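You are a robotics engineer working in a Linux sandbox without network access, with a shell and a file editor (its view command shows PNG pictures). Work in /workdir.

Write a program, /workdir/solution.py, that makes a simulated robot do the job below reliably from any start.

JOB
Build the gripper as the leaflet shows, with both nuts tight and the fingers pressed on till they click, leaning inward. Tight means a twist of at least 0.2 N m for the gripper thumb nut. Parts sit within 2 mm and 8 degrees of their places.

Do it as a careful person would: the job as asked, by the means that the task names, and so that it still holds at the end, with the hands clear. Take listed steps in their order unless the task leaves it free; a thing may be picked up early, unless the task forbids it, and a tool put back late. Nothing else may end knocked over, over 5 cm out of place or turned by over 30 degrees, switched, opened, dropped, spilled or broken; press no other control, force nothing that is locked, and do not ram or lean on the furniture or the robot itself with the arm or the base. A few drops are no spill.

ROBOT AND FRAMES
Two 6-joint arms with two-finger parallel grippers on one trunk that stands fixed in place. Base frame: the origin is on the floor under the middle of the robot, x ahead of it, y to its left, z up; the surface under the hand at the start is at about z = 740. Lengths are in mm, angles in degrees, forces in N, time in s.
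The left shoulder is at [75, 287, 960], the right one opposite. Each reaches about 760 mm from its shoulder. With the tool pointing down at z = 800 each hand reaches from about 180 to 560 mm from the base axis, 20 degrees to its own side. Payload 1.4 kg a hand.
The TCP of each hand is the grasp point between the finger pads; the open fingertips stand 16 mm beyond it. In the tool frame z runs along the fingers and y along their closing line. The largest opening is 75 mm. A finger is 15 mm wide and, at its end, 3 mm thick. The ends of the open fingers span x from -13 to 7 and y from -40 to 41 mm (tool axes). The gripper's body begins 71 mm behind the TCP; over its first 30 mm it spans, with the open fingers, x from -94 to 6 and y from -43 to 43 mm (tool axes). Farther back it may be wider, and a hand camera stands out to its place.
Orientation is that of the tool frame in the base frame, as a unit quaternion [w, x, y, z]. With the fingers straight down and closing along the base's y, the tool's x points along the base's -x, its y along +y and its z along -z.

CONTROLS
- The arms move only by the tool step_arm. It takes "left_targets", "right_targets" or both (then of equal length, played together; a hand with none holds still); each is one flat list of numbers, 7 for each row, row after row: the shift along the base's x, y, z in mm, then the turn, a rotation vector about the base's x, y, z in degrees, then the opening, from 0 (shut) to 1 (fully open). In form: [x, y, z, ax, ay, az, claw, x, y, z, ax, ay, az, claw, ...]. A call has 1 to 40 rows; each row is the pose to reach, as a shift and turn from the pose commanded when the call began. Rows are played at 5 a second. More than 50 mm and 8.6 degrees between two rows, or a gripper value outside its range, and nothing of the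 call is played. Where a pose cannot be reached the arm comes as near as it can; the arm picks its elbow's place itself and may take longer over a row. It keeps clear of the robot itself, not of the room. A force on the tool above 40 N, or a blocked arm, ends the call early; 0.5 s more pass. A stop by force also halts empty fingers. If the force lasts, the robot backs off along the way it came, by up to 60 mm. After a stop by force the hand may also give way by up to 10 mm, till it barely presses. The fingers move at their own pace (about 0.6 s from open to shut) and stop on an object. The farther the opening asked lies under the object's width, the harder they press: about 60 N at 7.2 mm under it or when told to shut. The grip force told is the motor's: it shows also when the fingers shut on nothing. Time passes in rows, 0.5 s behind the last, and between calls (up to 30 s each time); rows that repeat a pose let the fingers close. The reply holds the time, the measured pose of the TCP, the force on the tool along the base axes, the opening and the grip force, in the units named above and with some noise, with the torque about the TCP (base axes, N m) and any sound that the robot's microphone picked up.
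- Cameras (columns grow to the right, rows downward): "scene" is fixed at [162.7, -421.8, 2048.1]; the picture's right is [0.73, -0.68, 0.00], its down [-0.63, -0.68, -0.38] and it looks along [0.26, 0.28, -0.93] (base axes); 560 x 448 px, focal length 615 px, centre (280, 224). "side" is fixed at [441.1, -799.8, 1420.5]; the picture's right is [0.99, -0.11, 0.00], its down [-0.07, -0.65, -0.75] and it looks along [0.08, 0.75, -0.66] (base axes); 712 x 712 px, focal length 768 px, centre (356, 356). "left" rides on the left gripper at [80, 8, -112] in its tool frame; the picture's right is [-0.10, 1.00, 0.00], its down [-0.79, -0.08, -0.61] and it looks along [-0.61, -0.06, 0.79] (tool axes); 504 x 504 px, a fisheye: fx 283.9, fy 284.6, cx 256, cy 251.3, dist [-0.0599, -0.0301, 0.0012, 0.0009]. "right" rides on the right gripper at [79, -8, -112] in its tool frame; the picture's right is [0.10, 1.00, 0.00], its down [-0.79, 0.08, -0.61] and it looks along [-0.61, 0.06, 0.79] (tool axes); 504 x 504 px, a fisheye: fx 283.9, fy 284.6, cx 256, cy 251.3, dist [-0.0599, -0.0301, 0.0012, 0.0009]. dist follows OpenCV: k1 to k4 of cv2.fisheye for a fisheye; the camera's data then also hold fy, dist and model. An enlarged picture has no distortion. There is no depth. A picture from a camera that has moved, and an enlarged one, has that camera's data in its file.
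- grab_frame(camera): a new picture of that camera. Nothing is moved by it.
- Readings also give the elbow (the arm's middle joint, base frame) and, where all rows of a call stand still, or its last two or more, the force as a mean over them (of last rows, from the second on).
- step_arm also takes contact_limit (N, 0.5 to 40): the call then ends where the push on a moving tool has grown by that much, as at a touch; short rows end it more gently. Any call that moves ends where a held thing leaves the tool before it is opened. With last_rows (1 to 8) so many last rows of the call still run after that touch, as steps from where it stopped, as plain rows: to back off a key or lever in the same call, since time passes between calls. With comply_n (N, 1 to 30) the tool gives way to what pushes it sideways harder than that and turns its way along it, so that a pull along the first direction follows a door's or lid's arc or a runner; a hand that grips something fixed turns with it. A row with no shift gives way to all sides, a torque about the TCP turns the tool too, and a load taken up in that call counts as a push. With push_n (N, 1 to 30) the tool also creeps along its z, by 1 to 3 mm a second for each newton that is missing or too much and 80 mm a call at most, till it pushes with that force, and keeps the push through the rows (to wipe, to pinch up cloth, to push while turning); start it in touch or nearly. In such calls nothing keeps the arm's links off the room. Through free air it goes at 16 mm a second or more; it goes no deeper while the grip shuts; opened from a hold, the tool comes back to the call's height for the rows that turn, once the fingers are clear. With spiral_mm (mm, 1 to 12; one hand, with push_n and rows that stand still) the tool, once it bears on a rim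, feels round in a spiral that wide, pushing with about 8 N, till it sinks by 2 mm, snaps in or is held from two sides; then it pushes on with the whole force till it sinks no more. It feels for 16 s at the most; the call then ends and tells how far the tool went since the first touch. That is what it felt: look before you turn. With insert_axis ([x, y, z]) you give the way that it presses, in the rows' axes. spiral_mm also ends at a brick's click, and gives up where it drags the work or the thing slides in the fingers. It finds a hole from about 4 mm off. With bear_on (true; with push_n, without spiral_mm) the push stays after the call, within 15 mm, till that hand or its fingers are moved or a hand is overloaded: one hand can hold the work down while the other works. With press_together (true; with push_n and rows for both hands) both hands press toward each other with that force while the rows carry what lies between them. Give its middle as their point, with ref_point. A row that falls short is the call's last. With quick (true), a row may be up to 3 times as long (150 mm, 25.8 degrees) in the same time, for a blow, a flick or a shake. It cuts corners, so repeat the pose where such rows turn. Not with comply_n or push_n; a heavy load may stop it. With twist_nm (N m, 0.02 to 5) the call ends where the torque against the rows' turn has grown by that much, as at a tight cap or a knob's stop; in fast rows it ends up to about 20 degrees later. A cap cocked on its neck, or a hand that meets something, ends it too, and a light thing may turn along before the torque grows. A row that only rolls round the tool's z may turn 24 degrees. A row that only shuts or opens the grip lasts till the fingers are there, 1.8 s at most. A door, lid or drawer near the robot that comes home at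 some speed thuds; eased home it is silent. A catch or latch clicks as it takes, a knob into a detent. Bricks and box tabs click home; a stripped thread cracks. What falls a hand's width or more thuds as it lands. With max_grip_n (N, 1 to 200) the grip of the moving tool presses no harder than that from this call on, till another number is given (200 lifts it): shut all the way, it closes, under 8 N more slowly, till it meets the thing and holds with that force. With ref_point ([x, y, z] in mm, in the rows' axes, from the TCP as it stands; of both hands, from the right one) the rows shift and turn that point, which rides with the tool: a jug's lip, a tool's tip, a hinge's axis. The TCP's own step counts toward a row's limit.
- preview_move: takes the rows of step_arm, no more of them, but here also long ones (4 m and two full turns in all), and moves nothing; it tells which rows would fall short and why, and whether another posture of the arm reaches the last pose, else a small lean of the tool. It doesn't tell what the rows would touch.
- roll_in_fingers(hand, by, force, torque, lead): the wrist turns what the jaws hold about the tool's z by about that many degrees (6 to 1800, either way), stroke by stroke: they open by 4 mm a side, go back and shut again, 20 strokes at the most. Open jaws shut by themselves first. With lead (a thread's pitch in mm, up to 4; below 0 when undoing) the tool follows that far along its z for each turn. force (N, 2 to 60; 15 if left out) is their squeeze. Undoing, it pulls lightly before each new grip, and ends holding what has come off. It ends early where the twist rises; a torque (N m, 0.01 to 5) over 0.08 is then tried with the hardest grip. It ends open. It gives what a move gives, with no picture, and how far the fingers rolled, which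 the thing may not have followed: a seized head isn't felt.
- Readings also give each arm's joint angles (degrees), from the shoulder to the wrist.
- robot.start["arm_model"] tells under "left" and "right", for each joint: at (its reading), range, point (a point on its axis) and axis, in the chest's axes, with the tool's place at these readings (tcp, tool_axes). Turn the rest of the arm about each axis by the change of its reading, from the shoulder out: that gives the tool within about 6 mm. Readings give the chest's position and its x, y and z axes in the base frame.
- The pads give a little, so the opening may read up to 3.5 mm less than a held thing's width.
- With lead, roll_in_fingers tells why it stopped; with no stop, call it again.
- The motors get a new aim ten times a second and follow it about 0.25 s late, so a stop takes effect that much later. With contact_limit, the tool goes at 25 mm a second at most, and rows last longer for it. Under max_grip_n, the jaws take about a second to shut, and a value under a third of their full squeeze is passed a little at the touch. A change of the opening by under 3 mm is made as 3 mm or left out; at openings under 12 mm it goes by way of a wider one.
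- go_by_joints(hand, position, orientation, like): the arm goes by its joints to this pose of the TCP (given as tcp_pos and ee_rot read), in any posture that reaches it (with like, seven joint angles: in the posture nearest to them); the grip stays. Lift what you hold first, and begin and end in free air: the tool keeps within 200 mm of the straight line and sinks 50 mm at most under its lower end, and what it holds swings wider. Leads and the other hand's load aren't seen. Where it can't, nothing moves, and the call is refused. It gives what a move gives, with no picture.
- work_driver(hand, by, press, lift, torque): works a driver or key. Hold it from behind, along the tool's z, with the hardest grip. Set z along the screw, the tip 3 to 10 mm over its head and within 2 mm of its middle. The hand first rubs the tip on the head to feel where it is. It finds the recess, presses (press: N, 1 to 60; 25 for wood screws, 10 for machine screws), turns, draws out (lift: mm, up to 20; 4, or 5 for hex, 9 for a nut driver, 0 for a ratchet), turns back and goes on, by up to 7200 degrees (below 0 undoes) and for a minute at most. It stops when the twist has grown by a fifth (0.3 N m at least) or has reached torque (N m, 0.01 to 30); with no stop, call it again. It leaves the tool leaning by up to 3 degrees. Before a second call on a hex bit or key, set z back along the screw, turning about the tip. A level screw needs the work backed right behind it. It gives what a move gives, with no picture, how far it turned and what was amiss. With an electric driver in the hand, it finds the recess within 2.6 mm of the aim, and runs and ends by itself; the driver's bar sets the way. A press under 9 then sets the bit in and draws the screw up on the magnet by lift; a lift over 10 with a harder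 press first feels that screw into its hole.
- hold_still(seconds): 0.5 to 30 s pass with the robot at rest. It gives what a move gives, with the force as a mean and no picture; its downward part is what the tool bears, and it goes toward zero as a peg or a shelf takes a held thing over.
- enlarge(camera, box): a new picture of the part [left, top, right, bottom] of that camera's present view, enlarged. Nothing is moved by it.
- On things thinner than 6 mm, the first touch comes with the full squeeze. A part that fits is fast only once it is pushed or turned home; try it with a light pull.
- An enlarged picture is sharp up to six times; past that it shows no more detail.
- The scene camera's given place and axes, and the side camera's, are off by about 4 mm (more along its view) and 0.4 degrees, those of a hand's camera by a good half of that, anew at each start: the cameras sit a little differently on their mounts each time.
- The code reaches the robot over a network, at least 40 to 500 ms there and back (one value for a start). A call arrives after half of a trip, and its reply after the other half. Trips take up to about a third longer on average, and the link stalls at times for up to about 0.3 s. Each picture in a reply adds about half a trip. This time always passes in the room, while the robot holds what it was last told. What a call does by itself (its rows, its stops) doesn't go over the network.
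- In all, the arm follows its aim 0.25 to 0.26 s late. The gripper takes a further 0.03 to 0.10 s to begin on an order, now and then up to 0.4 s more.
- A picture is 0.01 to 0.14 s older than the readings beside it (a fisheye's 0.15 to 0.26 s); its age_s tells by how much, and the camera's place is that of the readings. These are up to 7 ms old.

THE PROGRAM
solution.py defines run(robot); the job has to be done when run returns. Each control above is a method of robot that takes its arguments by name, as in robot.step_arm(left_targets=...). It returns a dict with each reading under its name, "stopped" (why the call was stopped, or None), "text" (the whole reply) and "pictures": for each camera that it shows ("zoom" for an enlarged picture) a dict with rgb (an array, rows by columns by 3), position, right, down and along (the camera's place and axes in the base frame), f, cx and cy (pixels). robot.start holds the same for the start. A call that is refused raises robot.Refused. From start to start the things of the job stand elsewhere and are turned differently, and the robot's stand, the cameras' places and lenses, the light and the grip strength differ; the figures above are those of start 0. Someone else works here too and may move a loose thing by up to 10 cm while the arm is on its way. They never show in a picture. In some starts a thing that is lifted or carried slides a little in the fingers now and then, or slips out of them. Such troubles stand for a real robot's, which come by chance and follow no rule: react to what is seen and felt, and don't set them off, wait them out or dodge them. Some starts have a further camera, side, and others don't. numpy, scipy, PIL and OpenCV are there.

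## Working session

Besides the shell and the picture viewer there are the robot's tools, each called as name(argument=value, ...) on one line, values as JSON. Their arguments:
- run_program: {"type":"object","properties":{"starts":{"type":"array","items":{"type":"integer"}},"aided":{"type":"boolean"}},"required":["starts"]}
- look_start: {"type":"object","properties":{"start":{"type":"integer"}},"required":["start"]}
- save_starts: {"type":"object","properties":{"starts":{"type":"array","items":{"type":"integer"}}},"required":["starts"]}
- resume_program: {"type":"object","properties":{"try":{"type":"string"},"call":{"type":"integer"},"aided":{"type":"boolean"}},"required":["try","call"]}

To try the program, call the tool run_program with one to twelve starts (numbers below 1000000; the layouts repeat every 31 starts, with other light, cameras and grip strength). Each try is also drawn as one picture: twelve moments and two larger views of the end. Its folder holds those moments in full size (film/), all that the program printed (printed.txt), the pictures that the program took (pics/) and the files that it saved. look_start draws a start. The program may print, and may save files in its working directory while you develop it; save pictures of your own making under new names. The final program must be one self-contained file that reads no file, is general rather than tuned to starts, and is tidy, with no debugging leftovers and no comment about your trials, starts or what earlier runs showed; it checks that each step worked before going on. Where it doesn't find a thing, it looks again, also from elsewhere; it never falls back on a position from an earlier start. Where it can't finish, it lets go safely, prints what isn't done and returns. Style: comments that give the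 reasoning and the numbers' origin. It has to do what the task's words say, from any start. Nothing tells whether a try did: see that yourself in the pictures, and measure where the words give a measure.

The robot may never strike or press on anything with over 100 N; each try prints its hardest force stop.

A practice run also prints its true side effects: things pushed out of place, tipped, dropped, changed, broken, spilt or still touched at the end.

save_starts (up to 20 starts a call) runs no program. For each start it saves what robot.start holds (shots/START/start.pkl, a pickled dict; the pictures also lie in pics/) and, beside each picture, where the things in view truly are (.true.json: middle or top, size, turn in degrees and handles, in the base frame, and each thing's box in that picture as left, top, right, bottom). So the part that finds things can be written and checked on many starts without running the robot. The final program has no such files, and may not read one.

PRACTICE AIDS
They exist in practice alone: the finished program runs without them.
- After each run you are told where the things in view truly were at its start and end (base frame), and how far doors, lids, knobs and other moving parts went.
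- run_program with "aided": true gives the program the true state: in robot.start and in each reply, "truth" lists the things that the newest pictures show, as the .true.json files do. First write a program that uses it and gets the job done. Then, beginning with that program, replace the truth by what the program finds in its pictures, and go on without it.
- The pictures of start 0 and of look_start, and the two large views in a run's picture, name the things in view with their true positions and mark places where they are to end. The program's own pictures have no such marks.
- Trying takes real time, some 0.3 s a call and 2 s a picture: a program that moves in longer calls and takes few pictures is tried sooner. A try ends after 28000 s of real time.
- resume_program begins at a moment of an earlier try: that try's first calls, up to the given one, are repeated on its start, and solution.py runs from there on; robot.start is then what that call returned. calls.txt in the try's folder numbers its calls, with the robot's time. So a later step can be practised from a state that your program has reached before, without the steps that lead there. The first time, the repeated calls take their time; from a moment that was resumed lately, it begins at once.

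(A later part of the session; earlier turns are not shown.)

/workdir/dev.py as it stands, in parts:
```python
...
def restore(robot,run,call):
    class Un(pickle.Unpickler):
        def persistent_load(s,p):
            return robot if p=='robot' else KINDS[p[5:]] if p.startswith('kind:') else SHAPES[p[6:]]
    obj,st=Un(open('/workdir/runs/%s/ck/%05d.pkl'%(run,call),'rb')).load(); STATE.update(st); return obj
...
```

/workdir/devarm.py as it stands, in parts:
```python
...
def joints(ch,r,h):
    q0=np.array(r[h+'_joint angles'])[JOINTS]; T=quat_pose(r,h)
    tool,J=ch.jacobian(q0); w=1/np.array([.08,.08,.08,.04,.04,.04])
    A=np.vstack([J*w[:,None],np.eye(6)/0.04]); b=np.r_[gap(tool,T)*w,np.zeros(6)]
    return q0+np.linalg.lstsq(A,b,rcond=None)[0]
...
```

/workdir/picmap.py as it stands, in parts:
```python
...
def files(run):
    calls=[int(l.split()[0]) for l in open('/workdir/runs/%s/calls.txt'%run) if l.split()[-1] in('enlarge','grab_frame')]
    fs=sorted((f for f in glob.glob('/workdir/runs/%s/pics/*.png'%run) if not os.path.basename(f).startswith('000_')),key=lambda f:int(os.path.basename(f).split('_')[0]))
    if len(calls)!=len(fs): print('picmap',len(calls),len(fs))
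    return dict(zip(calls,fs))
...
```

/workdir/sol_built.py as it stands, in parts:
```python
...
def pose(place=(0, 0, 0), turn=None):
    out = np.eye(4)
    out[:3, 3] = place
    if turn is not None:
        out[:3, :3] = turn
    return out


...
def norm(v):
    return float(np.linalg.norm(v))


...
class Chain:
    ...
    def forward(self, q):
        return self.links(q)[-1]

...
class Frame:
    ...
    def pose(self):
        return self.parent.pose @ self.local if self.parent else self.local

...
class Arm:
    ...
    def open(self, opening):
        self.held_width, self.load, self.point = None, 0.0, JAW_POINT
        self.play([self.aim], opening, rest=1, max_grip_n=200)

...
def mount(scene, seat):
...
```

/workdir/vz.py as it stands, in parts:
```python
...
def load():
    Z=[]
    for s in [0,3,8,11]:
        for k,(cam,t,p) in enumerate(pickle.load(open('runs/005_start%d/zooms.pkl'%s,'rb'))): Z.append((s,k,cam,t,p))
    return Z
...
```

```bash
cd /workdir && cat src/i_scene.py && cat src/c_view.py && cat dev.py && cat sol_dev_full.py
```

```text
from h_grasp import *
# ---------------------------------------------------------------------------------------------
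# The things on the table, and how they are measured with a camera
# ---------------------------------------------------------------------------------------------
KIT = {"body": 1, "servo": 1, "spacer": 2, "frame": 1, "pinion": 1, "slider": 2, "cover": 1, "nut": 2,
       "finger": 2, "tip": 2}
TRAY_FLOOR = 4.0
RIM = Shape([box(-120, 120, -125, 125, 0, 12)], [box(-116, 116, -121, 121, -1, 13)], pitch=4)
# In the right tray the cover lies on two rails, 8 mm over the floor.
RAILS_Y, RAILS_HIGH = 72.0, 8.0
RAILS = Shape([box(x - 3, x + 3, RAILS_Y - 27, RAILS_Y + 27, 4, 4 + RAILS_HIGH) for x in (-50, 50)], pitch=4)
# Room kept free round the leaflet, which leans back 30 degrees behind the trays, and the robot's stand.
KEEP_OUT = [(Shape([Solid([[x, y, z] for x, z in ((688, 740), (900, 740), (900, 1105))
                           for y in (-600, 600)])], pitch=60), np.eye(4)),
            (Shape([box(-100, STAND_X, -600, 600, 700, STAND_Z)], pitch=60), np.eye(4))]
WALL = Shape([box(0, 900, 0, 50, 0, 600)], pitch=60)


class NotSeen(Trouble):
    pass


class Thing(Frame):
    """A part or a tray. Its parent is None (it lies loose), an arm, or the body it is built into."""

    def __init__(self, belief, name):
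        super().__init__(belief, None, np.eye(4), np.eye(6))
        self.name, self.shape, self.kind = name, SHAPES[name], KINDS.get(name)
        self.is_lost = True
        # Blur and shading shift its outline by some 0.2 mm, alike in picture after picture. So it
        # looks nearer or farther than it is by a share, which is an unknown too.
        self.swell_doubt = doubts(0.2 / self.shape.half.mean())
        self.swell = belief.add(self.swell_doubt)

    def hand_over(self, *arguments):
        super().hand_over(*arguments)
        self.belief.fade(self.swell, 0.6, (1 - 0.6 ** 2) * self.swell_doubt)

    def sliding(self, mm, degrees):
        """The doubt of a thing that lies flat: it may be shifted and turned, but not tipped."""
        is_spinning = self.kind and self.kind.is_round and self.name != "pinion"
        axes = carried(pose(turn=self.pose[:3, :3].T))
        doubt = axes @ doubts(mm, mm, 0.05, 0.05, 0.05, degrees) @ axes.T
        return doubt * np.outer(*[[1, 1, 1, 1, 1, 0.001 if is_spinning else 1]] * 2) + 1e-6 * np.eye(6)

    def lay(self, place, mm, degrees):
        self.put(None, place, np.eye(6))
        self.put(None, place, self.sliding(mm, degrees))
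        self.is_lost = False

    def lose(self):
        self.put(None, self.pose, np.eye(6))
        self.is_lost = True

    def distrust(self):
        """A loose thing is to be looked for anew; one that is built in can't have gone far."""
        if self.parent is None:
            self.lose()


class Scene:
    def __init__(self, robot):
        self.robot, self.belief = robot, Belief()
        self.arms = [Arm(robot, hand, self.belief) for hand in ("left", "right")]
        self.arms[0].other, self.arms[1].other = self.arms[::-1]
        self.onlookers = [Onlooker(robot, name, self.belief)
                          for name in ("scene", "side") if name in robot.start["pictures"]]
        self.trays = [Thing(self.belief, "tray") for _ in range(2)]
        self.middle = None      # the y halfway between the trays, as they stand at first
        self.kit = [Thing(self.belief, name) for name, count in KIT.items() for _ in range(count)]
        self.body, self.seats = self.kit[0], {}

    @property
    def things(self):
        """The parts whose places are known."""
        return [thing for thing in self.kit if not thing.is_lost]

    @property
    def lost(self):
        return [thing for thing in self.kit if thing.is_lost]

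    def children(self, parent):
        return [thing for thing in self.things if thing.parent is parent]

    def shapes_of(self, thing, place):
        """A thing and what is built into it as a list of (shape, pose), were it at that place."""
        return [(thing.shape, place)] + [(t.shape, place @ t.local) for t in self.children(thing)]

    @property
    def fixtures(self):
        """A wall stands 600 mm to the left of the trays' middle."""
        return KEEP_OUT + [(WALL, level(0, self.middle + 585, MAT_Z))]

    def floor(self, point, name=None):
        """The height of what a loose thing lies on there."""
        if name == "cover" and norm(apply(inv(self.trays[1].pose), point)[:2] - [0, RAILS_Y]) < 30:
            return MAT_Z + TRAY_FLOOR + RAILS_HIGH
        for tray in self.trays:
            if np.all(np.abs(apply(inv(tray.pose), point)[:2]) < tray.shape.half[:2]):
                return MAT_Z + TRAY_FLOOR
        return MAT_Z

    def obstacles(self, *but):
        things = [thing for thing in self.kit if not thing.is_lost or thing is self.body]
        return ([(thing.shape, thing.pose) for thing in things if thing not in but]
                + [(RIM, tray.pose) for tray in self.trays] + [(RAILS, self.trays[1].pose)] + self.fixtures)

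    def relation(self, camera, thing):
        """The pose in which the thing's middle seems to lie in the camera's frame, and its rates."""
        at = thing.pose @ pose(thing.shape.middle)
        where, rates = inv(camera.pose) @ at, thing.rates(at) - camera.rates(at)
        rates[:3, thing.swell] = (where[:3, 3] @ where[:3, :3])[:, None]
        return shifted(where, where[:3, 3] * self.belief.mean[thing.swell]), rates

    def measure(self, camera, pictures, thing, company=(), stray=None, least=0.3, loose=0.0):
        """Fits a thing, with others that keep their places to it within loose mm, and learns from
        that. stray is the doubt of a jump that it may have made. The fit is false if it is poor."""
        where, rates = self.relation(camera, thing)
        to_middle = inv(thing.pose @ pose(thing.shape.middle))
        parts = [(t.shape, to_middle @ t.pose) for t in (thing, *company)]
        screens = [(t.shape, t.pose) for t in self.things if t is not thing and t not in company]
        arm = camera.parent
        if arm:
            # Squeezed pads give, so the jaws then stand wider apart than they read.
            screens += hand_shapes(arm.pose, arm.width + 3 * bool(arm.held_width))[:-1]
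        screens = [(shape, where @ to_middle @ place) for shape, place in screens]
        # The shapes are true to about 0.12 mm, which a small thing turns into much doubt about its
        # distance and its angles.
        error = 0.12 + loose
        size = max(norm(apply(place, shape.middle)) + shape.radius for shape, place in parts)
        view = unit(inv(where)[:3, 3])
        noise = block_diag(error ** 2 * (np.eye(3) + np.outer(view, view) * (norm(where[:3, 3]) / size / 2) ** 2),
                           np.degrees(error / size) ** 2 * np.eye(3))
        doubt = rates @ self.belief.cov @ rates.T + noise
        fit = locate(pictures, where, parts, screens, doubt, np.zeros(3))
        jumped = False
        if stray is not None:
            wider = doubt + rates[:, thing.span] @ stray @ rates[:, thing.span].T
            other = locate(pictures, where, parts, screens, wider, np.zeros(3))
            jumped = other.quality > fit.quality + 0.03 + 3 / max(other.count, 1)
            fit = other if jumped else fit
        fit.is_accepted = fit.quality >= least and fit.count >= 12
        if fit:
            if jumped:
                thing.blur(stray)
            self.belief.learn(lambda: self.relation(camera, thing), noise, fit)
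        return fit

    def calibrate_mount(self, arm):
        """Finds how the hand's camera sits, from the ends of the open jaws in its pictures."""
        ends = Frame(self.belief, arm, pose(JAW_POINT), 1e-9 * np.eye(6))
        ends.shape, ends.swell = Shape([box(-1, 1, -1, 1, -1, 1)]), self.belief.add(doubts(0.001))
        jaws = [(shape, pose(Y * side * arm.width / 2 - JAW_POINT)) for side, shape in JAW_OUTLINES.items()]
        pictures = [arm.zoom(apply(arm.pose, [[0, side * arm.width / 2, z] for z in (0, 20)])) for side in (-1, 1)]
        where, rates = self.relation(arm.camera, ends)
        noise = doubts(0.1, 0.1, 0.15, 0.3, 0.3, 0.3)
        doubt = rates @ self.belief.cov @ rates.T + noise
        # One jaw alone tells little of the distance, so the search begins at several.
        fits = [locate(pictures, shifted(where, mm * unit(where[:3, 3])), jaws, [], doubt, np.zeros(3))
                for mm in (-8, -4, 0, 4, 8)]
        fit = max(fits, key=lambda fit: fit.quality)
        note("MOUNT", arm.hand, [round(f.quality, 2) for f in fits], gap(np.eye(4), inv(where) @ fit.where))
        arm.is_calibrated = fit.quality > 0.62
        if arm.is_calibrated:
            self.belief.learn(lambda: self.relation(arm.camera, ends), noise, fit)


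def note(*words):
    pass
from b_shape import *
# ---------------------------------------------------------------------------------------------
# Pictures, and the fit of shapes to the edges in them
# ---------------------------------------------------------------------------------------------
class Picture:
    """A picture with its lens. Points are given to it in the camera's frame (right, down, along)."""

    def __init__(self, data):
        self.rgb = np.asarray(data["rgb"])
        self.size = np.array(self.rgb.shape[1::-1])
        axes = np.c_[data["right"], data["down"], data["along"]]
        self.told = pose(data["position"], Rotation.from_matrix(axes).as_matrix())
        self.focal = np.array([data["f"], data.get("fy", data["f"])], float)
        # The given centre counts from the picture's corner, pixel numbers from a pixel's middle.
        self.centre = np.array([data["cx"], data["cy"]], float) - 0.5
        self.dist = data.get("dist")
        self.is_fisheye = data.get("model") == "fisheye"
        self._tones, self._maps = None, {}

    def project(self, points):
        flat = points[..., :2] / np.maximum(points[..., 2:], 1e-3)
        if self.is_fisheye:
            radius = np.maximum(np.linalg.norm(flat, axis=-1, keepdims=True), 1e-9)
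            angle = np.arctan(radius)
            flat = flat / radius * angle * np.polyval([*self.dist[::-1], 1], angle ** 2)
        return flat * self.focal + self.centre

    def shows(self, pixels, margin=3):
        inside = np.all((pixels >= margin) & (pixels <= self.size - 1 - margin), -1)
        if self.is_fisheye:      # its picture is round
            inside &= np.linalg.norm((pixels - self.centre) / self.focal, axis=-1) < 0.9
        return inside

    def rays(self, pixels):
        """For a picture without distortion."""
        flat = (np.asarray(pixels, float) - self.centre) / self.focal
        return np.concatenate([flat, np.ones_like(flat[..., :1])], -1)

    @property
    def tones(self):
        """Brightness and two colour differences. The offset of 25 keeps the grain of dark parts
        down where a slope is taken as a share of the brightness."""
        if self._tones is None:
            r, g, b = cv2.split(self.rgb.astype(np.float32))
            tones = cv2.merge([(r + g + b) / 3 + 25, 0.8 * (r - g), 0.8 * (b - g)])
            self._tones = cv2.GaussianBlur(tones, (0, 0), 0.7)
        return self._tones

    def edge_maps(self, shrink):
        """For eight directions, how sure an edge across it is (0 to 1), in the shrunk picture."""
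        if shrink not in self._maps:
            small = cv2.resize(self.tones, None, fx=1 / shrink, fy=1 / shrink,
                               interpolation=cv2.INTER_AREA)
            gx, gy = (cv2.Sobel(small, cv2.CV_32F, *d, scale=1 / 8) for d in ((1, 0), (0, 1)))
            xx, xy, yy = ((a * b).sum(2) / small[..., 0] ** 2
                          for a, b in ((gx, gx), (gx, gy), (gy, gy)))
            maps = []
            for angle in np.arange(8) * np.pi / 8:
                c, s = np.float32(np.cos(angle)), np.float32(np.sin(angle))
                across = np.sqrt(np.maximum(c * c * xx + 2 * c * s * xy + s * s * yy, 0))
                along = np.sqrt(np.maximum(s * s * xx - 2 * c * s * xy + c * c * yy, 0))
                step = np.maximum(across - 1.5 * along, 0)
                sure = step ** 2 / (step ** 2 + 0.02 ** 2)
                # Less what is usual round there: a patch full of edges matches nothing in special.
                maps.append(cv2.GaussianBlur(sure, (0, 0), 0.7) - 0.7 * cv2.blur(sure, (11, 11)))
            self._maps[shrink] = np.array(maps)
        return self._maps[shrink]

    def find_edges(self, pixels, normals, reach):
        """The peaks of the colour's slope along each normal, within reach pixels:
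        their offsets and strengths (0 to 1), both of shape (points, candidates)."""
        steps = np.arange(-reach - 2, reach + 3, dtype=np.float32)
        tangents = normals[:, ::-1] * [1, -1]
        profile = 0
        for aside in (-1.5, 0, 1.5):
            at = (pixels + aside * tangents)[:, None] + steps[:, None] * normals[:, None]
            profile = profile + cv2.remap(self.tones, at.astype(np.float32), None, cv2.INTER_LINEAR,
                                          borderMode=cv2.BORDER_REPLICATE) / 3
        slope = np.linalg.norm(profile[:, 2:] - profile[:, :-2], axis=2) / 2
        before, here, after = slope[:, :-2], slope[:, 1:-1], slope[:, 2:]
        is_peak = (here > before) & (here >= after)
        offsets = steps[2:-2] + 0.5 * (before - after) / np.minimum(before - 2 * here + after, -1e-6)
        here = here / profile[:, 2:-2, 0]
        strengths = here ** 2 / (here ** 2 + 0.015 ** 2) * (0.6 + 0.4 * here / (here + 0.08))
        return np.where(is_peak, offsets, 0), strengths * is_peak


class Edges:
    """The edges of some shapes that a picture should show.

    parts is a list of (shape, pose) in one frame, which lies at where in the camera's frame.
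    screens, in the camera's frame, only hide; they are grown by margin, being less sure."""

    def __init__(self, picture, where, parts, screens=(), margin=1.0, most=500):
        eye = inv(where)[:3, 3]
        found = []
        for number, (shape, place) in enumerate(parts):
            points, keen, faces = shape.edge_points(apply(inv(place), eye), picture.focal[0])
            found.append(np.c_[apply(place, points), shape.tangents @ place[:3, :3].T,
                               apply(place, keen), np.full(len(points), number),
                               np.arange(len(points))][faces])
        found = np.vstack(found)
        ahead = apply(where, found[:, :3])
        found = found[picture.shows(picture.project(ahead)) & (ahead[:, 2] > 20)
                      & (unit(ahead)[:, 2] > 0.35)]
        found = found[np.linspace(0, len(found) - 1, min(len(found), 2 * most)).astype(int)]
        self.in_frame = len(found)
        for group, frame, grow in ((parts, np.eye(4), -0.3), (screens, where, margin)):
            for shape, place in group:
                back = inv(place) @ frame
                found = found[~shape.hides(apply(back, eye), apply(back, found[:, 6:9]), grow)]
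        # An edge seen nearly end on gives no direction.
        found = found[np.abs(np.sum(unit(found[:, :3] - eye) * found[:, 3:6], 1)) < 0.97]
        self.picture, self.points, self.tangents = picture, found[:, :3], found[:, 3:6]
        self.part, self.index = found[:, 9], found[:, 10]

    def __len__(self):
        return len(self.points)

    def project(self, where):
        """Their pixels and their normals in the picture."""
        pixels = self.picture.project(apply(where, self.points))
        along = self.picture.project(apply(where, self.points + 0.1 * self.tangents)) - pixels
        return pixels, unit(along[:, ::-1] * [1, -1])

    def rates(self, where, normals, about):
        """Pixels along the normals for each mm and degree that the shapes move in their frame."""
        pixels = self.picture.project(apply(where, self.points))
        per_mm = np.stack([np.sum((self.picture.project(apply(where, self.points + 0.01 * axis))
                                   - pixels) * normals, 1) / 0.01 for axis in (X, Y, Z)], 1)
        return np.c_[per_mm, np.radians(np.cross(self.points - about, per_mm))]

    def match(self, where, spread):
        """For each edge, the offset in pixels to the picture's edge that is likely the same,
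        when they are some spread pixels apart, and how much to trust it (0 to 1)."""
        pixels, normals = self.project(where)
        offsets, strengths = self.picture.find_edges(pixels, normals, int(np.ceil(2.5 * spread)))
        odds = strengths * np.exp(-0.5 * (offsets / spread) ** 2)
        total = odds.sum(1)
        offset = (odds * offsets).sum(1) / np.maximum(total, 1e-9)
        return offset, total / (total + 0.15), odds.max(1), normals

    def shift_scores(self, where, shrink, reach):
        """How well the edges match at each shift of up to reach pixels of the shrunk picture."""
        pixels, normals = self.project(where)
        maps = np.pad(self.picture.edge_maps(shrink), ((0, 0), (reach, reach), (reach, reach)))
        cells = np.round((pixels + 0.5) / shrink - 0.5).astype(int)
        cells = np.clip(cells, 0, np.array(maps.shape[:0:-1]) - 2 * reach - 1)
        channels = np.round(np.arctan2(normals[:, 1], normals[:, 0]) / (np.pi / 8)).astype(int) % 8
        windows = np.lib.stride_tricks.sliding_window_view(maps, (2 * reach + 1,) * 2, (1, 2))
        return windows[channels, cells[:, 1], cells[:, 0]].mean(0)


class Fit:
    """A pose found in pictures. quality (0 to 1) is the share of its edges that were found."""

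    def __init__(self, where, offset, information, quality, count):
        self.where, self.offset, self.information = where, offset, information
        self.quality, self.count, self.is_accepted = quality, count, False

    def __bool__(self):
        return self.is_accepted


def refine(pictures, where, parts, screens, doubt, about, offset=np.zeros(6), spreads=(4, 3, 2, 1.3)):
    """Pulls the parts onto the pictures' edges. The pictures are of one camera at one place.

    doubt is the 6 x 6 covariance of the parts' displacement from where, about that point."""
    prior = np.linalg.inv(doubt)
    information, quality = np.zeros((6, 6)), np.zeros(1)
    for number, spread in enumerate(spreads):
        if number in (0, len(spreads) - 1):
            now = where @ displaced(offset, about)
            seen = [e for e in (Edges(p, now, parts, screens) for p in pictures) if len(e) >= 6]
        for _ in range(2 if seen else 0):
            now = where @ displaced(offset, about)
            information, pull, quality = np.zeros((6, 6)), np.zeros(6), []
            for edges in seen:
                miss, trust, sure, normals = edges.match(now, spread)
                rates = edges.rates(now, normals, about)
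                # Neighbours on an edge share their errors, so many points count as some 60.
                trust = trust * min(1.0, 60 / len(edges)) / (0.4 * spread) ** 2
                information += rates.T @ (rates * trust[:, None])
                pull += rates.T @ (miss * trust)
                quality.append(sure)
            offset = offset + 1.2 * np.linalg.solve(information + prior, pull - prior @ offset)
            quality = np.concatenate(quality)
    return Fit(where @ displaced(offset, about), offset, information, float(quality.mean()),
               len(quality))


def locate(pictures, where, parts, screens, doubt, about, tries=3):
    """Like refine, but first searches all that the doubt allows, in the first picture."""
    picture = pictures[0]
    edges = Edges(picture, where, parts, screens, most=150)
    if len(edges) < 6:
        return Fit(where, np.zeros(6), np.zeros((6, 6)), 0.0, 0)
    # What each of six independent one-sigma displacements does in the picture: a shift of the
    # whole, which is searched at once, and a rest, whose largest two ways are tried step by step.
    root = np.linalg.cholesky(doubt)
    flow = np.stack([edges.rates(where, np.tile(axis, (len(edges), 1)), about) @ root
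                     for axis in np.eye(2)], 1)
    shift = flow.mean(0)
    unshift = shift.T @ np.linalg.inv(shift @ shift.T + 0.25 * np.eye(2))
    rest = (flow @ (np.eye(6) - unshift @ shift)).reshape(-1, 6) / np.sqrt(len(edges))
    _, sizes, ways = np.linalg.svd(rest, full_matrices=False)
    pixels, _ = edges.project(where)
    span = 3 * np.linalg.norm(shift, axis=1).max()
    shrink = int(np.clip(round(max(span / 30, np.ptp(pixels, axis=0).max() / 110)), 1, 5))
    reach = int(np.clip(span / shrink + 2, 3, 45))
    cells = np.stack(np.meshgrid(*[np.arange(-reach, reach + 1)] * 2), -1) * shrink
    counts = [int(min(limit, 2.6 * size / (1.3 * shrink))) for size, limit in zip(sizes, (6, 2))]
    peaks = []
    for a in np.arange(-counts[0], counts[0] + 1) * 2.6 / (counts[0] + 0.5):
        for b in np.arange(-counts[1], counts[1] + 1) * 2.6 / (counts[1] + 0.5):
            base = (np.eye(6) - unshift @ shift) @ (a * ways[0] + b * ways[1])
            sigmas = base + cells @ unshift.T
            scores = edges.shift_scores(where @ displaced(root @ base, about), shrink, reach)
            scores = (scores - 0.004 * np.sum(sigmas ** 2, -1)).astype(np.float32)
            is_peak = scores >= cv2.dilate(scores, np.ones((5, 5)))
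            for k in np.argsort(-scores[is_peak])[:2]:
                peaks.append((scores[is_peak][k], sigmas[is_peak][k]))
    peaks.sort(key=lambda peak: -peak[0])
    starts = []
    for score, sigmas in peaks:
        apart = [np.sqrt(np.mean((flow @ (sigmas - other)) ** 2)) for other in starts]
        if len(starts) < tries and score > 0.7 * peaks[0][0] and min(apart, default=99) > 2.5 * shrink:
            starts.append(sigmas)
    spreads = (2 * shrink + 2, 1.5 * shrink + 1.5, shrink + 1, 2, 1.3)
    fits = [refine(pictures, where, parts, screens, doubt, about, root @ sigmas, spreads)
            for sigmas in starts or [np.zeros(6)]]
    return max(fits, key=lambda fit: fit.quality - 0.003 * fit.offset @ np.linalg.solve(doubt, fit.offset))


"""Development harness: logging, overlays, checkpoints."""
import sys, os, time, pickle, traceback
os.environ.setdefault('OMP_NUM_THREADS','1'); os.environ.setdefault('OPENBLAS_NUM_THREADS','1')
sys.path.insert(0,'/workdir/src'); sys.path.insert(0,'/workdir')
import importlib, glob
MODS=[importlib.import_module(os.path.basename(f)[:-3]) for f in sorted(glob.glob('/workdir/src/[a-z]_*.py'))]
globals().update({k:v for k,v in vars(MODS[-1]).items() if not k.startswith('__')})
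import truth as TR
cv2.setNumThreads(1)
np.set_printoptions(precision=2,suppress=True,linewidth=200)
STATE={'calls':0,'t0':time.time(),'pic':0,'time':0,'truth':None,'log':None}
def fmt(w):
    if isinstance(w,(float,np.floating)): return '%.2f'%w
    if isinstance(w,np.ndarray): return '['+' '.join('%.2f'%v for v in w.ravel())+']'
    return str(w)
def note(*words):
    if STATE['log'] is None: STATE['log']=open('log.txt','a')
    STATE['log'].write('%d t%.0f r%.0f '%(STATE['calls'],STATE['time'],time.time()-STATE['t0'])+' '.join(map(fmt,words))+'\n'); STATE['log'].flush()
for m in MODS: m.note=note
class Proxy:
    def __init__(s,robot): s.__dict__['robot']=robot; s.__dict__['start']=robot.start; s.__dict__['Refused']=robot.Refused
    def __getattr__(s,name):
        f=getattr(s.robot,name)
        def call(**k):
            if STATE['calls']>=STATE.get('cap',3000): raise RuntimeError('call cap')
            r=f(**k); STATE['calls']+=1; STATE['time']=r.get('time_s',STATE['time'])
            if r.get('truth'): STATE['truth']=r['truth']
            if name in('step_arm','hold_still'):
                for line in r['text'].split('\n'):
                    if not line.startswith(("stops so far","left_","right_","chest",'time_s','stopped','left joints allow','right joints allow')) and line.strip(): note('  TEXT',line[:260])
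            if r.get('stopped'): note('  STOP',r['stopped'])
            return r
        return call
def overlay(picture,where,parts,screens,name,label=''):
    im=cv2.cvtColor(picture.rgb,cv2.COLOR_RGB2BGR).copy(); e=Edges(picture,where,parts,screens)
    if len(e):
        px,_=e.project(where); sure=e.match(where,1.3)[2]
        for p,s in zip(px,sure): cv2.circle(im,tuple(int(round(v*4)) for v in p),4,(0,255,0) if s>0.3 else (255,0,255),-1,cv2.LINE_AA,2)
    cv2.putText(im,label,(4,im.shape[0]-8),0,0.6,(0,255,255),2)
    os.makedirs('ov',exist_ok=True); cv2.imwrite('ov/%s.jpg'%name,im)
_measure=Scene.measure
def measure(self,camera,pictures,thing,company=(),stray=None,*a,**k):
    before=inv(camera.pose)@thing.pose@pose(thing.shape.middle); t=time.process_time()
    fit=_measure(self,camera,pictures,thing,company,stray,*a,**k)
    after=inv(camera.pose)@thing.pose@pose(thing.shape.middle); STATE['pic']+=1; seems=self.relation(camera,thing)[0]
    R=camera.pose[:3,:3]; g=gap(before,after); g=np.r_[R@g[:3],R@g[3:]]
    rates=self.relation(camera,thing)[1]; Rt=thing.pose[:3,:3]; sd=np.sqrt(np.diag(Rt@rates[:3]@self.belief.cov@rates[:3].T@Rt.T))
    note('  m%d'%STATE['pic'],thing.name,'+%d'%len(company),'held' if isinstance(thing.parent,Arm) else '', 'q %.2f n %d'%(fit.quality,fit.count)+('' if fit else ' NONE'),'d',g,'sd',sd,'sw %.1f%%'%(100*self.belief.mean[thing.swell][0]),'cpu %.1f'%(time.process_time()-t))
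    to=inv(camera.pose); parts=[(t.shape,inv(after)@to@t.pose) for t in (thing,*company)]
    screens=[(t.shape,to@t.pose) for t in self.things if t is not thing and t not in company]
    if isinstance(camera.parent,Arm): screens+=[(s,to@p) for s,p in hand_shapes(camera.parent.pose,camera.parent.width)[:-1]]
    overlay(pictures[0],seems,parts,[(sh,seems@inv(after)@p) for sh,p in screens],'%04d'%STATE['pic'],'%d %s %s'%(STATE['pic'],thing.name,'%.2f'%fit.quality if fit else 'NONE'))
    return fit
Scene.measure=measure
_play=Arm.play
def play(self,*a,**k):
    p_before=self.pressed; p0=self.pose; aim0=self.chain.forward(self.aim)
    try: return _play(self,*a,**k)
    finally:
        with open('joints.txt','a') as f: f.write('%d %d %.2f '%(STATE['calls'],self.side,STATE['time'])+' '.join('%.3f'%v for v in (*self.q,*self.aim,*self.reply[self.hand+'_wrist_force'],*self.reply[self.hand+'_wrist_torque']))+'\n')
        if STATE.get('verbose',True):
            p=self.pose; note('    ',self.hand[0],'at',p[:3,3],'moved',gap(p0,p),'aim+',gap(aim0,self.chain.forward(self.aim))[:3],'lead',gap(self.chain.forward(self.q),self.chain.forward(self.aim))[:3],'p %.1f'%p_before,'w %.1f'%self.width,'F',np.array(self.reply[self.hand+'_wrist_force']),'T',np.array(self.reply[self.hand+'_wrist_torque']))
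Arm.play=play
class Pick(pickle.Pickler):
    def persistent_id(s,o):
        if isinstance(o,Proxy): return 'robot'
        if isinstance(o,Kind): return 'kind:'+o.name
        if isinstance(o,Shape):
            for n,sh in SHAPES.items():
                if sh is o: return 'shape:'+n
def checkpoint(obj,label=''):
    os.makedirs('ck',exist_ok=True)
    with open('ck/%05d.pkl'%STATE['calls'],'wb') as f: Pick(f).dump((obj,{k:STATE[k] for k in('calls','pic','time')}))
    note('CHECKPOINT',STATE['calls'],label)
def restore(robot,run,call):
    class Un(pickle.Unpickler):
        def persistent_load(s,p):
            return robot if p=='robot' else KINDS[p[5:]] if p.startswith('kind:') else SHAPES[p[6:]]
    obj,st=Un(open('/workdir/runs/%s/ck/%05d.pkl'%(run,call),'rb')).load(); STATE.update(st); return obj
def layout_of(robot):
    """Which of the saved layouts this start is (by the arms' start poses)."""
    best=[]
    for t in robot.start['truth']:
        if t['name']=='gripper body': c=np.array(t['centre'])
    for s in range(31):
        b=[t for t in TR.all_truth(s) if t['name']=='gripper body'][0]; best.append(norm(np.array(b['centre'])-c)+abs(wrap(b['yaw']-[t for t in robot.start['truth'] if t['name']=='gripper body'][0]['yaw'])))
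    return int(np.argmin(best))
def true_gap(thing):
    """Nearest true thing of that name against the belief."""
    best=None
    for t in STATE['truth'] or []:
        if TR.NAMES.get(t['name'])==thing.name:
            d=norm(np.array(t['centre'])-apply(thing.pose,thing.shape.middle))
            if best is None or d<best[0]: best=(d,t)
    if best: note('  TRUTH',thing.name,best[1]['centre'],'yaw',best[1]['yaw'],'tilt',best[1]['tilt'],'z',best[1]['foot_top_z'],'belief',apply(thing.pose,thing.shape.middle),'yaw',yaw_of(thing.pose),'tilt',angle_between(thing.pose[:3,2],Z))
def mark(scene,label): checkpoint(scene,label)
for m in MODS: m.mark=mark
def aided_scene(robot):
    sc=Scene(robot); s=layout_of(robot); note('layout',s)
    TR.fill(sc,TR.all_truth(s),0.6,1.0); return sc
def named(sc,name,parent=False): return [t for t in sc.things if t.name==name and (parent is False or t.parent is parent)]
def guarded(f):
    def run(robot):
        try: f(Proxy(robot))
        except Exception as e:
            note('EXC',traceback.format_exc()); print(repr(e)[:200])
        note('END'); print('calls',STATE['calls'],'real %.0f'%(time.time()-STATE['t0']),'cpu %.0f'%time.process_time())
    return run
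import sys; sys.path.insert(0,'/workdir')
from dev import *
@guarded
def run(robot):
    work(Scene(robot))
```

```bash
cd /workdir && cat picmap.py; ls runs | tail -12; ls runs/037_start1041 | head -20; ls runs/037_start1041/pics | sed -n 1,12p; head -3 runs/037_start1041/joints.txt; sed -n 760,790p runs/037_start1041/calls.txt
```

```text
import glob,os,json,cv2,numpy as np
def files(run):
    calls=[int(l.split()[0]) for l in open('/workdir/runs/%s/calls.txt'%run) if l.split()[-1] in('enlarge','grab_frame')]
    fs=sorted((f for f in glob.glob('/workdir/runs/%s/pics/*.png'%run) if not os.path.basename(f).startswith('000_')),key=lambda f:int(os.path.basename(f).split('_')[0]))
    if len(calls)!=len(fs): print('picmap',len(calls),len(fs))
    return dict(zip(calls,fs))
def data(f):
    d=json.load(open(f[:-4]+'.json')); d['rgb']=cv2.cvtColor(cv2.imread(f),cv2.COLOR_BGR2RGB); return d
035_start1014
035_start1016
036_start1009
036_start1010
036_start1012
036_start1013
037_start1017
037_start1019
037_start1020
037_start1022
037_start1041
037_start1045
calls.txt
ck
film
film.png
joints.txt
log.txt
ov
pics
printed.txt
solution.py
000_left.json
000_left.png
000_right.json
000_right.png
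000_scene.json
000_scene.png
000_side.json
000_side.png
001_scene.json
001_scene.png
005_scene.json
005_scene.png
2 1 4.20 -38.917 0.638 102.139 77.415 90.097 0.598 -39.397 0.400 101.941 77.660 89.999 0.006 1.500 -1.400 -0.700 0.080 -0.020 0.050
3 -1 7.60 -41.380 0.867 101.706 77.640 90.412 -0.004 -42.022 0.409 101.921 77.681 90.001 0.010 2.700 -1.300 1.000 -0.010 0.020 0.020
33 1 37.40 16.208 17.963 86.813 65.915 92.312 15.900 16.411 18.784 86.253 65.364 92.811 16.174 -3.700 1.700 -0.800 -0.020 0.060 -0.040
760 834.5 s step_arm
761 835.3 s step_arm
762 835.5 s enlarge
763 843.8 s step_arm
764 844.0 s enlarge
765 844.7 s enlarge
766 846.5 s step_arm
767 847.5 s step_arm
768 848.4 s step_arm
769 849.2 s step_arm
770 849.4 s enlarge
771 850.5 s step_arm
772 851.4 s step_arm
773 852.2 s step_arm
774 853.1 s step_arm
775 854.0 s step_arm
776 854.9 s step_arm
777 855.7 s step_arm
778 855.9 s enlarge
779 857.0 s step_arm
780 857.9 s step_arm
781 858.8 s step_arm
782 859.6 s step_arm
783 860.5 s step_arm
784 861.3 s step_arm
785 862.1 s step_arm
786 863.0 s step_arm
787 863.9 s step_arm
788 864.7 s step_arm
789 865.6 s step_arm
790 866.5 s step_arm
```

```bash
cd /workdir && cat > qcmp.py <<'EOF'
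import sys
from dev import *
import picmap, json
run=sys.argv[1]
cks=sorted(os.listdir('runs/%s/ck'%run)); sc=restore(None,run,int(cks[3][:-4]))
F=picmap.files(run)
J={}
for l in open('runs/%s/joints.txt'%run):
    v=l.split(); J[int(v[0])]=(int(v[1]),np.array(list(map(float,v[3:9]))))
rows={1:[],-1:[]}
for c,f in F.items():
    if c-1 in J:
        side,q=J[c-1]; arm=sc.arms[side<0]
        d=json.load(open(f[:-4]+'.json'))
        axes=np.c_[d['right'],d['down'],d['along']]
        told=pose(d['position'],Rotation.from_matrix(axes).as_matrix())
        tool=arm.chain.forward(q)
        if norm(told[:3,3]-(tool@arm.mount)[:3,3])>10: continue
        m=inv(tool)@told
        rows[side].append(np.r_[c,q,m[:3,3]-arm.mount[:3,3],(tool@arm.mount)[:3,3]-told[:3,3], tool[:3,3]])
for s in rows:
    r=np.array(rows[s]); print(s,len(r)); print(r[::max(1,len(r)//25)])
print(d)
EOF
python qcmp.py 037_start1041; cat runs/037_start1041/pics/000_right.json
```

```text
1 93
[[  34.     16.21   17.96   86.81   65.92   92.31   15.9     0.15    0.24    0.24    0.11   -0.24    0.26  395.34  196.99  962.39]
 [  50.     31.34   51.81   58.68   52.46  103.73   37.2     0.74    0.17   -0.14    0.75   -0.06    0.14  507.3    43.62  852.23]
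 [  77.     47.35   27.21  107.46   27.77   77.97  -43.28    1.8     0.2     0.39   -0.31   -1.54    0.99  327.2     2.46  823.92]
 [ 107.      9.29   57.64   57.1    65.22   90.49   96.33    0.31   -0.45    0.04   -0.43    0.33    0.04  542.35  178.2   812.67]
 [ 128.     48.7    45.6    61.69   71.49   90.83  -43.23    0.32   -0.1    -0.14    0.09   -0.33   -0.14  370.57   -4.1   888.8 ]
 [ 166.     54.36   41.73   88.91   46.59   90.79  -37.91    0.32    0.18    0.1    -0.19   -0.31    0.11  315.58   -6.02  801.72]
 [ 181.     -1.9    52.51   75.88   51.46   90.58  -16.5     0.15    0.13   -0.11    0.11   -0.16   -0.11  476.49  328.    775.33]
 [ 206.     39.32   27.73   97.49   54.07   89.82   21.33    0.1     0.06   -0.22    0.08   -0.09   -0.22  312.3    72.04  860.73]
 [ 244.     38.75   31.09  100.79   48.51   89.38   21.07   -0.22   -0.04    0.29   -0.19    0.11    0.29  311.09   75.92  827.38]
 [ 273.     -4.59   60.72   54.42   63.99   90.57   -0.38   -0.16    0.09    0.24   -0.16   -0.1     0.24  515.54  338.52  798.52]
 [ 293.     63.74   44.42   68.79   67.58   90.2   -28.51    0.44    0.21   -0.17   -0.23   -0.43   -0.18  261.5   -59.57  867.51]
 [ 320.     58.38   52.01   59.06   68.97   90.96  -34.12    0.36    0.09    0.05   -0.1    -0.36    0.05  314.95  -61.65  850.61]
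 [ 349.      1.95   59.14   55.18   57.06   91.31   88.61   -0.19   -0.03    0.26   -0.08   -0.19    0.25  588.04  241.82  810.62]
 [ 369.     31.86   55.4    66.71   57.92   90.96   74.02   -0.1     0.04    0.1    -0.05   -0.09    0.1   433.7    21.29  789.59]
 [ 393.     43.15   57.37   65.41   55.88   89.87  -95.4     0.94   -0.23   -0.16   -0.55   -0.8    -0.16  447.69   -3.76  780.04]
 [ 412.     47.42   46.     67.41   66.81   89.36  -45.41    0.32    0.06    0.24   -0.07   -0.32    0.24  370.51    5.79  860.69]
 [ 454.     53.32   39.52   89.6    48.9    90.06  -39.38    0.7     0.16    0.28   -0.19   -0.69    0.3   315.7     3.83  814.41]
 [ 470.      2.1    61.24   58.93   59.53   90.92   77.58    0.07   -0.43   -0.11   -0.4     0.17   -0.11  543.39  241.99  774.8 ]
 [ 495.     46.5    37.62   85.71   55.68   91.47   32.22    0.04    0.23   -0.22   -0.01   -0.23   -0.22  311.62    7.    843.23]
 [ 522.     46.49   38.4    83.32   58.13   91.42   32.01   -0.7     0.74   -0.05   -0.86   -0.54   -0.07  312.71    5.89  848.29]
 [ 545.     14.37   42.18   86.53   51.49   90.58  101.33    0.2     0.02   -0.03    0.03    0.2    -0.03  469.98  152.2   808.55]
 [ 561.     51.21   31.81   93.06   53.56   90.42  -43.1     0.67    0.14    0.11   -0.19   -0.66    0.12  315.57   32.04  852.72]
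 [ 607.     52.24   34.28   90.9    54.62   91.81  -42.27    0.62    0.09    0.27   -0.14   -0.62    0.25  315.24   27.43  846.68]
 [ 636.     52.98   35.2    84.68   63.51   94.99  -42.28    0.53    0.09    0.08   -0.14   -0.52    0.02  316.68   32.73  870.98]
 [ 656.     14.1    41.85   87.11   52.27   90.49  -79.39    0.16    0.19    0.19   -0.19   -0.15    0.19  469.69  243.21  809.64]
 [ 671.     55.02   42.05   75.96   61.01   89.31  -37.18    0.22   -0.14    0.2     0.13   -0.22    0.21  315.44  -22.12  852.84]
 [1619.     25.6    49.2    78.12   41.99   51.59  -77.9     1.21    0.22   -0.66   -0.6    -1.23    0.25  467.24   27.79  803.01]
 [1645.     25.36   51.37   77.83   41.54   50.93  -79.03    1.22    0.2    -0.53   -0.58   -1.16    0.37  465.81   28.85  787.77]
 [1668.     19.64   22.11  111.31   45.42   89.88   15.51    0.13   -0.03    0.38    0.13    0.03    0.38  339.41  187.43  838.69]
 [1692.     19.94   25.8   114.47   38.46   90.55   15.32   -0.02   -0.54   -0.08    0.03    0.54   -0.08  339.16  188.12  806.37]
 [1712.     56.57   38.1    78.87   61.38   90.8   -42.61    0.52    0.13    0.1    -0.21   -0.49    0.1   308.86  -18.59  869.5 ]]
-1 127
[[  41.     15.75   17.63   88.16   65.01   92.22   15.42    0.04    0.29   -0.09    0.06   -0.29   -0.09  394.14 -200.37  958.34]
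 [ 721.     28.98   48.32   81.88   44.46   89.01   91.22    1.13   -0.58   -0.11    1.05   -0.72   -0.08  445.19  -33.11  784.83]
 [ 764.     59.36   34.74   85.62   62.87   88.73  -28.31   -1.05   -1.1     0.01   -1.14   -1.01    0.1   258.3     0.95  866.74]
 [ 822.     52.75   43.7    74.37   65.3    88.08  -35.66   -0.93   -1.1     0.14   -1.11   -0.89    0.23  316.31    3.83  849.98]
 [ 883.     53.23   43.21   72.47   68.06   90.19  -35.09   -0.98   -1.31   -0.17   -1.34   -0.95   -0.07  317.79    1.66  862.92]
 [ 950.     53.59   48.52   66.71   72.07   90.65  -33.76   -1.38   -1.01    0.07   -1.06   -1.31    0.28  317.64    4.81  851.24]
 [ 993.      2.48   67.77   46.5    69.11   89.55  -71.     -1.16   -1.07    0.05   -1.35   -0.81    0.13  545.24 -319.39  774.49]
 [1034.     59.97   43.17   74.77   64.1    88.82 -102.8    -0.17   -2.22    0.3    -0.48   -2.16    0.36  317.68   66.69  849.38]
 [1079.     59.48   43.9    73.91   65.42   88.53 -106.62   -0.48   -2.22    0.04   -0.06   -2.27    0.12  319.58   65.61  847.29]
 [1125.     59.82   43.83   73.31   65.71   88.49 -106.58    0.28   -1.98    0.44   -0.71   -1.84    0.53  318.4    68.97  850.4 ]
 [1175.     59.68   43.58   74.78   64.69   88.42 -106.38   -0.5    -2.27    0.02   -0.06   -2.32    0.1   317.5    65.7   845.89]
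 [1224.     59.72   43.54   74.83   64.41   88.43 -106.73    0.15   -1.82    0.11   -0.56   -1.73    0.18  317.89   67.    846.01]
 [1268.     59.69   43.56   73.39   65.11   89.02 -106.94   -0.05   -2.26    0.09   -0.47   -2.21    0.16  321.89   70.13  852.38]
 [1307.     50.27   10.99  118.15   54.82   88.4   -91.09   -0.79   -1.94   -0.09   -0.6    -2.01    0.02  270.83 -107.95  870.11]
 [1344.     50.25   20.44  109.52   52.09   88.87 -105.51   -0.32   -2.01   -0.18   -0.54   -1.96   -0.13  308.63  -62.32  854.64]
 [1392.     50.31   21.11  109.47   52.07   88.96 -105.7    -0.6    -2.28    0.27   -0.37   -2.32    0.34  308.09  -62.73  851.12]
 [1443.     14.11   24.35  125.07   -4.12   72.43  -19.6    -0.37   -0.46    0.4    -0.7     0.01    0.1   445.01 -166.02  801.68]
 [1487.     36.02   37.84  112.96   67.88  127.85  -37.67   -0.75   -1.41   -0.41   -1.44   -0.71    0.34  301.33 -277.03  858.28]
 [1515.     59.45   39.6    71.46   71.09   88.31  -19.43   -0.96   -1.1    -0.07   -1.26   -0.73   -0.    265.68   29.14  892.38]
 [1566.     53.33   45.48   55.09   81.7    87.98  -27.02   -0.98   -1.35    0.01   -1.49   -0.74    0.1   317.11   21.5   919.99]
 [1594.     34.48   49.61   76.31   40.8    76.98  -33.42   -0.88   -0.53    0.38   -0.82   -0.72    0.12  443.3   -20.07  792.41]
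 [1778.      8.31   55.77   64.89   63.02   89.56  -82.32   -1.25   -1.33    0.09   -1.31   -1.26    0.18  519.7  -275.7   795.38]
 [1821.     53.29   42.05   65.45   72.61   87.23  -27.52   -1.05   -1.15    0.03   -1.3    -0.86    0.06  314.41   20.53  898.53]
 [1887.     13.8    51.08   68.71   62.03   89.13  -50.21   -0.66   -0.91    0.51   -1.09   -0.2     0.55  487.1  -227.39  816.38]
 [1919.     50.24   32.96   76.67   70.39   86.5   -31.     -1.     -1.27    0.2    -1.4    -0.8     0.24  310.62  -18.41  914.29]
 [1971.     45.02   35.22   71.61   74.58   88.59   53.12    0.08    0.09    0.1     0.07   -0.1     0.1   309.22    4.89  923.52]]
{'position': [234.5, 9.8, 1036.0], 'right': [0.0597, 0.9982, -0.0046], 'down': [0.8071, -0.0456, 0.5887], 'along': [0.5873, -0.0389, -0.8084], 'f': 449.1, 'cx': 257.4, 'cy': 454.3, 'age_s': 0.178}
{"position": [210.9, -427.4, 1103.1], "right": [-0.0919, 0.9957, -0.0126], "down": [0.7872, 0.0804, 0.6115], "along": [0.6099, 0.0463, -0.7912], "f": 283.9, "cx": 256.0, "cy": 251.3, "fy": 284.6, "dist": [-0.0599, -0.0301, 0.0012, 0.0009], "model": "fisheye", "age_s": 0.183}
```

```bash
cd /workdir && cat > qcmp.py <<'EOF'
import sys
from dev import *
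import picmap, json
for run in sys.argv[1:]:
    cks=sorted(os.listdir('runs/%s/ck'%run)); sc=restore(None,run,int(cks[3][:-4]))
    F=picmap.files(run)
    J={}
    for l in open('runs/%s/joints.txt'%run):
        v=l.split(); J[int(v[0])]=(int(v[1]),np.array(list(map(float,v[3:9]))))
    rows={1:[],-1:[]}
    for c,f in F.items():
        if c-1 in J:
            side,q=J[c-1]; arm=sc.arms[side<0]
            d=json.load(open(f[:-4]+'.json'))
            axes=np.c_[d['right'],d['down'],d['along']]
            told=pose(d['position'],Rotation.from_matrix(axes).as_matrix())
            tool=arm.chain.forward(q)
            if norm(told[:3,3]-(tool@arm.mount)[:3,3])>10: continue
            rows[side].append((c,tool,told,gap(tool@arm.mount,told)))
    for s in rows:
        r=rows[s]
        A=np.vstack([np.c_[np.eye(3),t[:3,:3]] for c,t,k,g in r]); b=np.concatenate([g[:3] for c,t,k,g in r])
        w=np.ones(len(b))
        for _ in range(5):
            x=np.linalg.solve(A.T@(A*w[:,None])+0.01*np.eye(6),A.T@(b*w)); res=(b-A@x); w=1/(1+(res/0.3)**2)
        res=res.reshape(-1,3); n=np.linalg.norm(res,axis=1)
        ang=np.array([g[3:] for c,t,k,g in r])
        print(run,s,len(r),'v',x[:3],'m',x[3:],'res sd',res.std(0),'pct',np.percentile(n,[50,90,99,100]),'ang mean',ang.mean(0),'sd',ang.std(0), 'worst',[r[i][0] for i in np.argsort(-n)[:4]])
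EOF
python qcmp.py 037_start1041 037_start1017 037_start1019 037_start1020 037_start1022 037_start1045; python - <<'EOF'
import pickle,glob,numpy as np
for f in sorted(glob.glob('/workdir/shots/*/start.pkl'))[:12]:
    s=pickle.load(open(f,'rb'))
    print(f.split('/')[-2],s['chest position'],[np.round(np.array(s['arm_model'][h]['tcp'])+np.round(s['chest position'])-s[h+'_tcp_pos'],1).tolist() for h in('left','right')])
print(s['arm_model']['right'])
EOF
```

```text
037_start1041 1 93 v [ 0.24  0.17 -1.49] m [ 0.23 -0.08 -1.46] res sd [0.2  0.21 0.21] pct [0.26 0.49 1.02 1.05] ang mean [ 0.06 -0.03  0.02] sd [0.06 0.05 0.04] worst [697, 77, 522, 125]
037_start1041 -1 127 v [ 0.07  1.09 -0.33] m [ 0.04 -1.11 -0.25] res sd [0.21 0.21 0.23] pct [0.26 0.58 0.95 1.08] ang mean [ 0.02 -0.08  0.01] sd [0.04 0.06 0.05] worst [1374, 1041, 1068, 1440]
037_start1017 1 88 v [-0.22 -0.15 -1.87] m [-0.13  0.34 -1.79] res sd [0.16 0.2  0.18] pct [0.24 0.41 0.88 1.15] ang mean [ 0.05 -0.03 -0.02] sd [0.07 0.05 0.03] worst [286, 197, 724, 583]
037_start1017 -1 110 v [-0.29 -1.14 -0.21] m [-0.46  1.06 -0.31] res sd [0.17 0.26 0.18] pct [0.26 0.48 0.99 1.67] ang mean [-0.   -0.07 -0.01] sd [0.04 0.05 0.05] worst [1536, 1523, 1135, 1277]
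037_start1019 1 76 v [-0.18 -0.18 -0.52] m [-0.51  0.09 -0.6 ] res sd [0.2  0.18 0.33] pct [0.25 0.51 1.44 2.01] ang mean [ 0.03 -0.02 -0.01] sd [0.06 0.06 0.04] worst [274, 527, 430, 635]
037_start1019 -1 121 v [ 0.1  -0.77 -0.28] m [ 0.16  0.74 -0.29] res sd [0.23 0.2  0.27] pct [0.26 0.58 1.   2.16] ang mean [ 0.05 -0.05 -0.02] sd [0.07 0.06 0.06] worst [1249, 898, 1539, 1639]
037_start1020 1 76 v [ 0.2  -0.02 -1.19] m [-0.02 -0.27 -1.13] res sd [0.18 0.26 0.33] pct [0.27 0.63 1.55 2.42] ang mean [ 0.04  0.03 -0.02] sd [0.04 0.06 0.04] worst [608, 128, 307, 478]
037_start1020 -1 109 v [ 0.48  0.69 -0.22] m [ 0.76 -0.73 -0.23] res sd [0.29 0.28 0.3 ] pct [0.29 0.9  1.36 1.51] ang mean [ 0.08 -0.01 -0.01] sd [0.07 0.06 0.05] worst [1149, 1158, 977, 1101]
037_start1022 1 97 v [ 0.23  0.16 -1.73] m [ 0.11 -0.09 -1.76] res sd [0.18 0.21 0.16] pct [0.25 0.43 0.78 1.22] ang mean [ 0.   -0.01  0.01] sd [0.03 0.05 0.04] worst [459, 381, 398, 604]
037_start1022 -1 162 v [ 0.15  1.11 -0.26] m [ 0.   -1.11 -0.14] res sd [0.21 0.22 0.34] pct [0.26 0.55 2.02 2.59] ang mean [ 0.01  0.   -0.02] sd [0.04 0.05 0.04] worst [1316, 1899, 2173, 664]
037_start1045 1 66 v [-0.07 -0.2  -1.33] m [-0.08  0.27 -1.4 ] res sd [0.24 0.24 0.29] pct [0.28 0.65 1.3  1.78] ang mean [ 0.   -0.02  0.01] sd [0.04 0.04 0.04] worst [452, 466, 182, 588]
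037_start1045 -1 111 v [ 0.37 -0.89 -0.28] m [ 0.26  0.9  -0.37] res sd [0.29 0.33 0.26] pct [0.3  0.72 1.68 1.96] ang mean [-0.   -0.03  0.01] sd [0.05 0.04 0.06] worst [739, 810, 846, 938]
0 [0.1, -0.1, 959.9] [[0.2, -0.2, 0.2], [0.0, -0.2, 0.3]]
1 [-0.0, -0.1, 960.0] [[0.0, 0.0, 0.0], [0.0, -0.1, 0.0]]
10 [0.0, 0.0, 959.9] [[0.1, -0.1, 0.1], [-0.2, -0.1, 0.1]]
11 [-0.1, -0.3, 960.0] [[-0.1, 0.1, -0.1], [-0.1, 0.0, -0.1]]
12 [-0.0, -0.1, 959.8] [[0.0, -0.1, -0.1], [0.1, 0.1, -0.1]]
13 [0.0, -0.2, 960.0] [[0.1, -0.3, 0.0], [-0.1, 0.2, -0.1]]
14 [0.1, -0.1, 959.9] [[-0.1, 0.0, 0.1], [0.0, 0.0, -0.1]]
15 [0.1, 0.2, 960.0] [[0.3, 0.0, 0.1], [-0.1, -0.1, -0.1]]
16 [-0.1, -0.2, 959.8] [[0.2, -0.1, 0.0], [0.0, 0.0, 0.0]]
17 [0.0, 0.0, 960.0] [[0.2, -0.2, 0.0], [-0.2, -0.3, 0.0]]
18 [0.2, 0.1, 960.0] [[0.0, 0.0, -0.3], [0.0, 0.0, 0.2]]
19 [-0.1, 0.1, 959.9] [[0.2, -0.1, 0.0], [0.0, 0.0, 0.2]]
{'at': [-16.96, 6.72, 0.0, 99.57, 73.93, 90.27, -16.64], 'range': [[-148.0, 173.0], [-88.0, 118.0], [0.0, 0.0], [2.0, 175.0], [-88.0, 88.0], [2.0, 178.0], [-118.0, 118.0]], 'point': [[60.0, -300.0, -40.9], [79.1, -305.8, 0.0], [79.1, -305.8, 0.0], [108.7, -314.8, 262.2], [349.7, -388.3, 251.1], [387.2, -399.8, 176.9], [349.3, -388.4, 141.8]], 'axis': [[0.0, 0.0, 1.0], [0.2917, 0.9565, 0.0], [0.0, 0.0, 0.0], [0.2917, 0.9565, 0.0], [0.2917, 0.9565, 0.0], [-0.9565, 0.2917, 0.0038], [-0.005, -0.0034, -1.0]], 'slides': [False, False, False, False, False, False, False], 'tcp': [304.6, -388.6, 11.0], 'tool_axes': [[-1.0, 0.0056, 0.005], [0.0056, 1.0, -0.0034], [-0.005, -0.0034, -1.0]]}
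```

```bash
cd /workdir && cp -r src src_bak8 && cat > solution.py <<'EOF'
import time
def run(robot):
    r=robot.enlarge(camera="right",box=[100,100,300,300]); print(list(r), r["text"])
    r=robot.grab_frame(camera="right"); print(list(r), r["text"])
    t=time.time()
    for k in range(10): r=robot.hold_still(seconds=0.5)
    print(time.time()-t, list(r))
    t=time.time()
    for k in range(10): r=robot.step_arm(right_targets=[0,0,0,0,0,0,1])
    print(time.time()-t, list(r), list(r["pictures"]))
    t=time.time()
    for k in range(10): r=robot.enlarge(camera="right",box=[100,100,300,300])
    print(time.time()-t)
EOF
```

```text
(no output)
```

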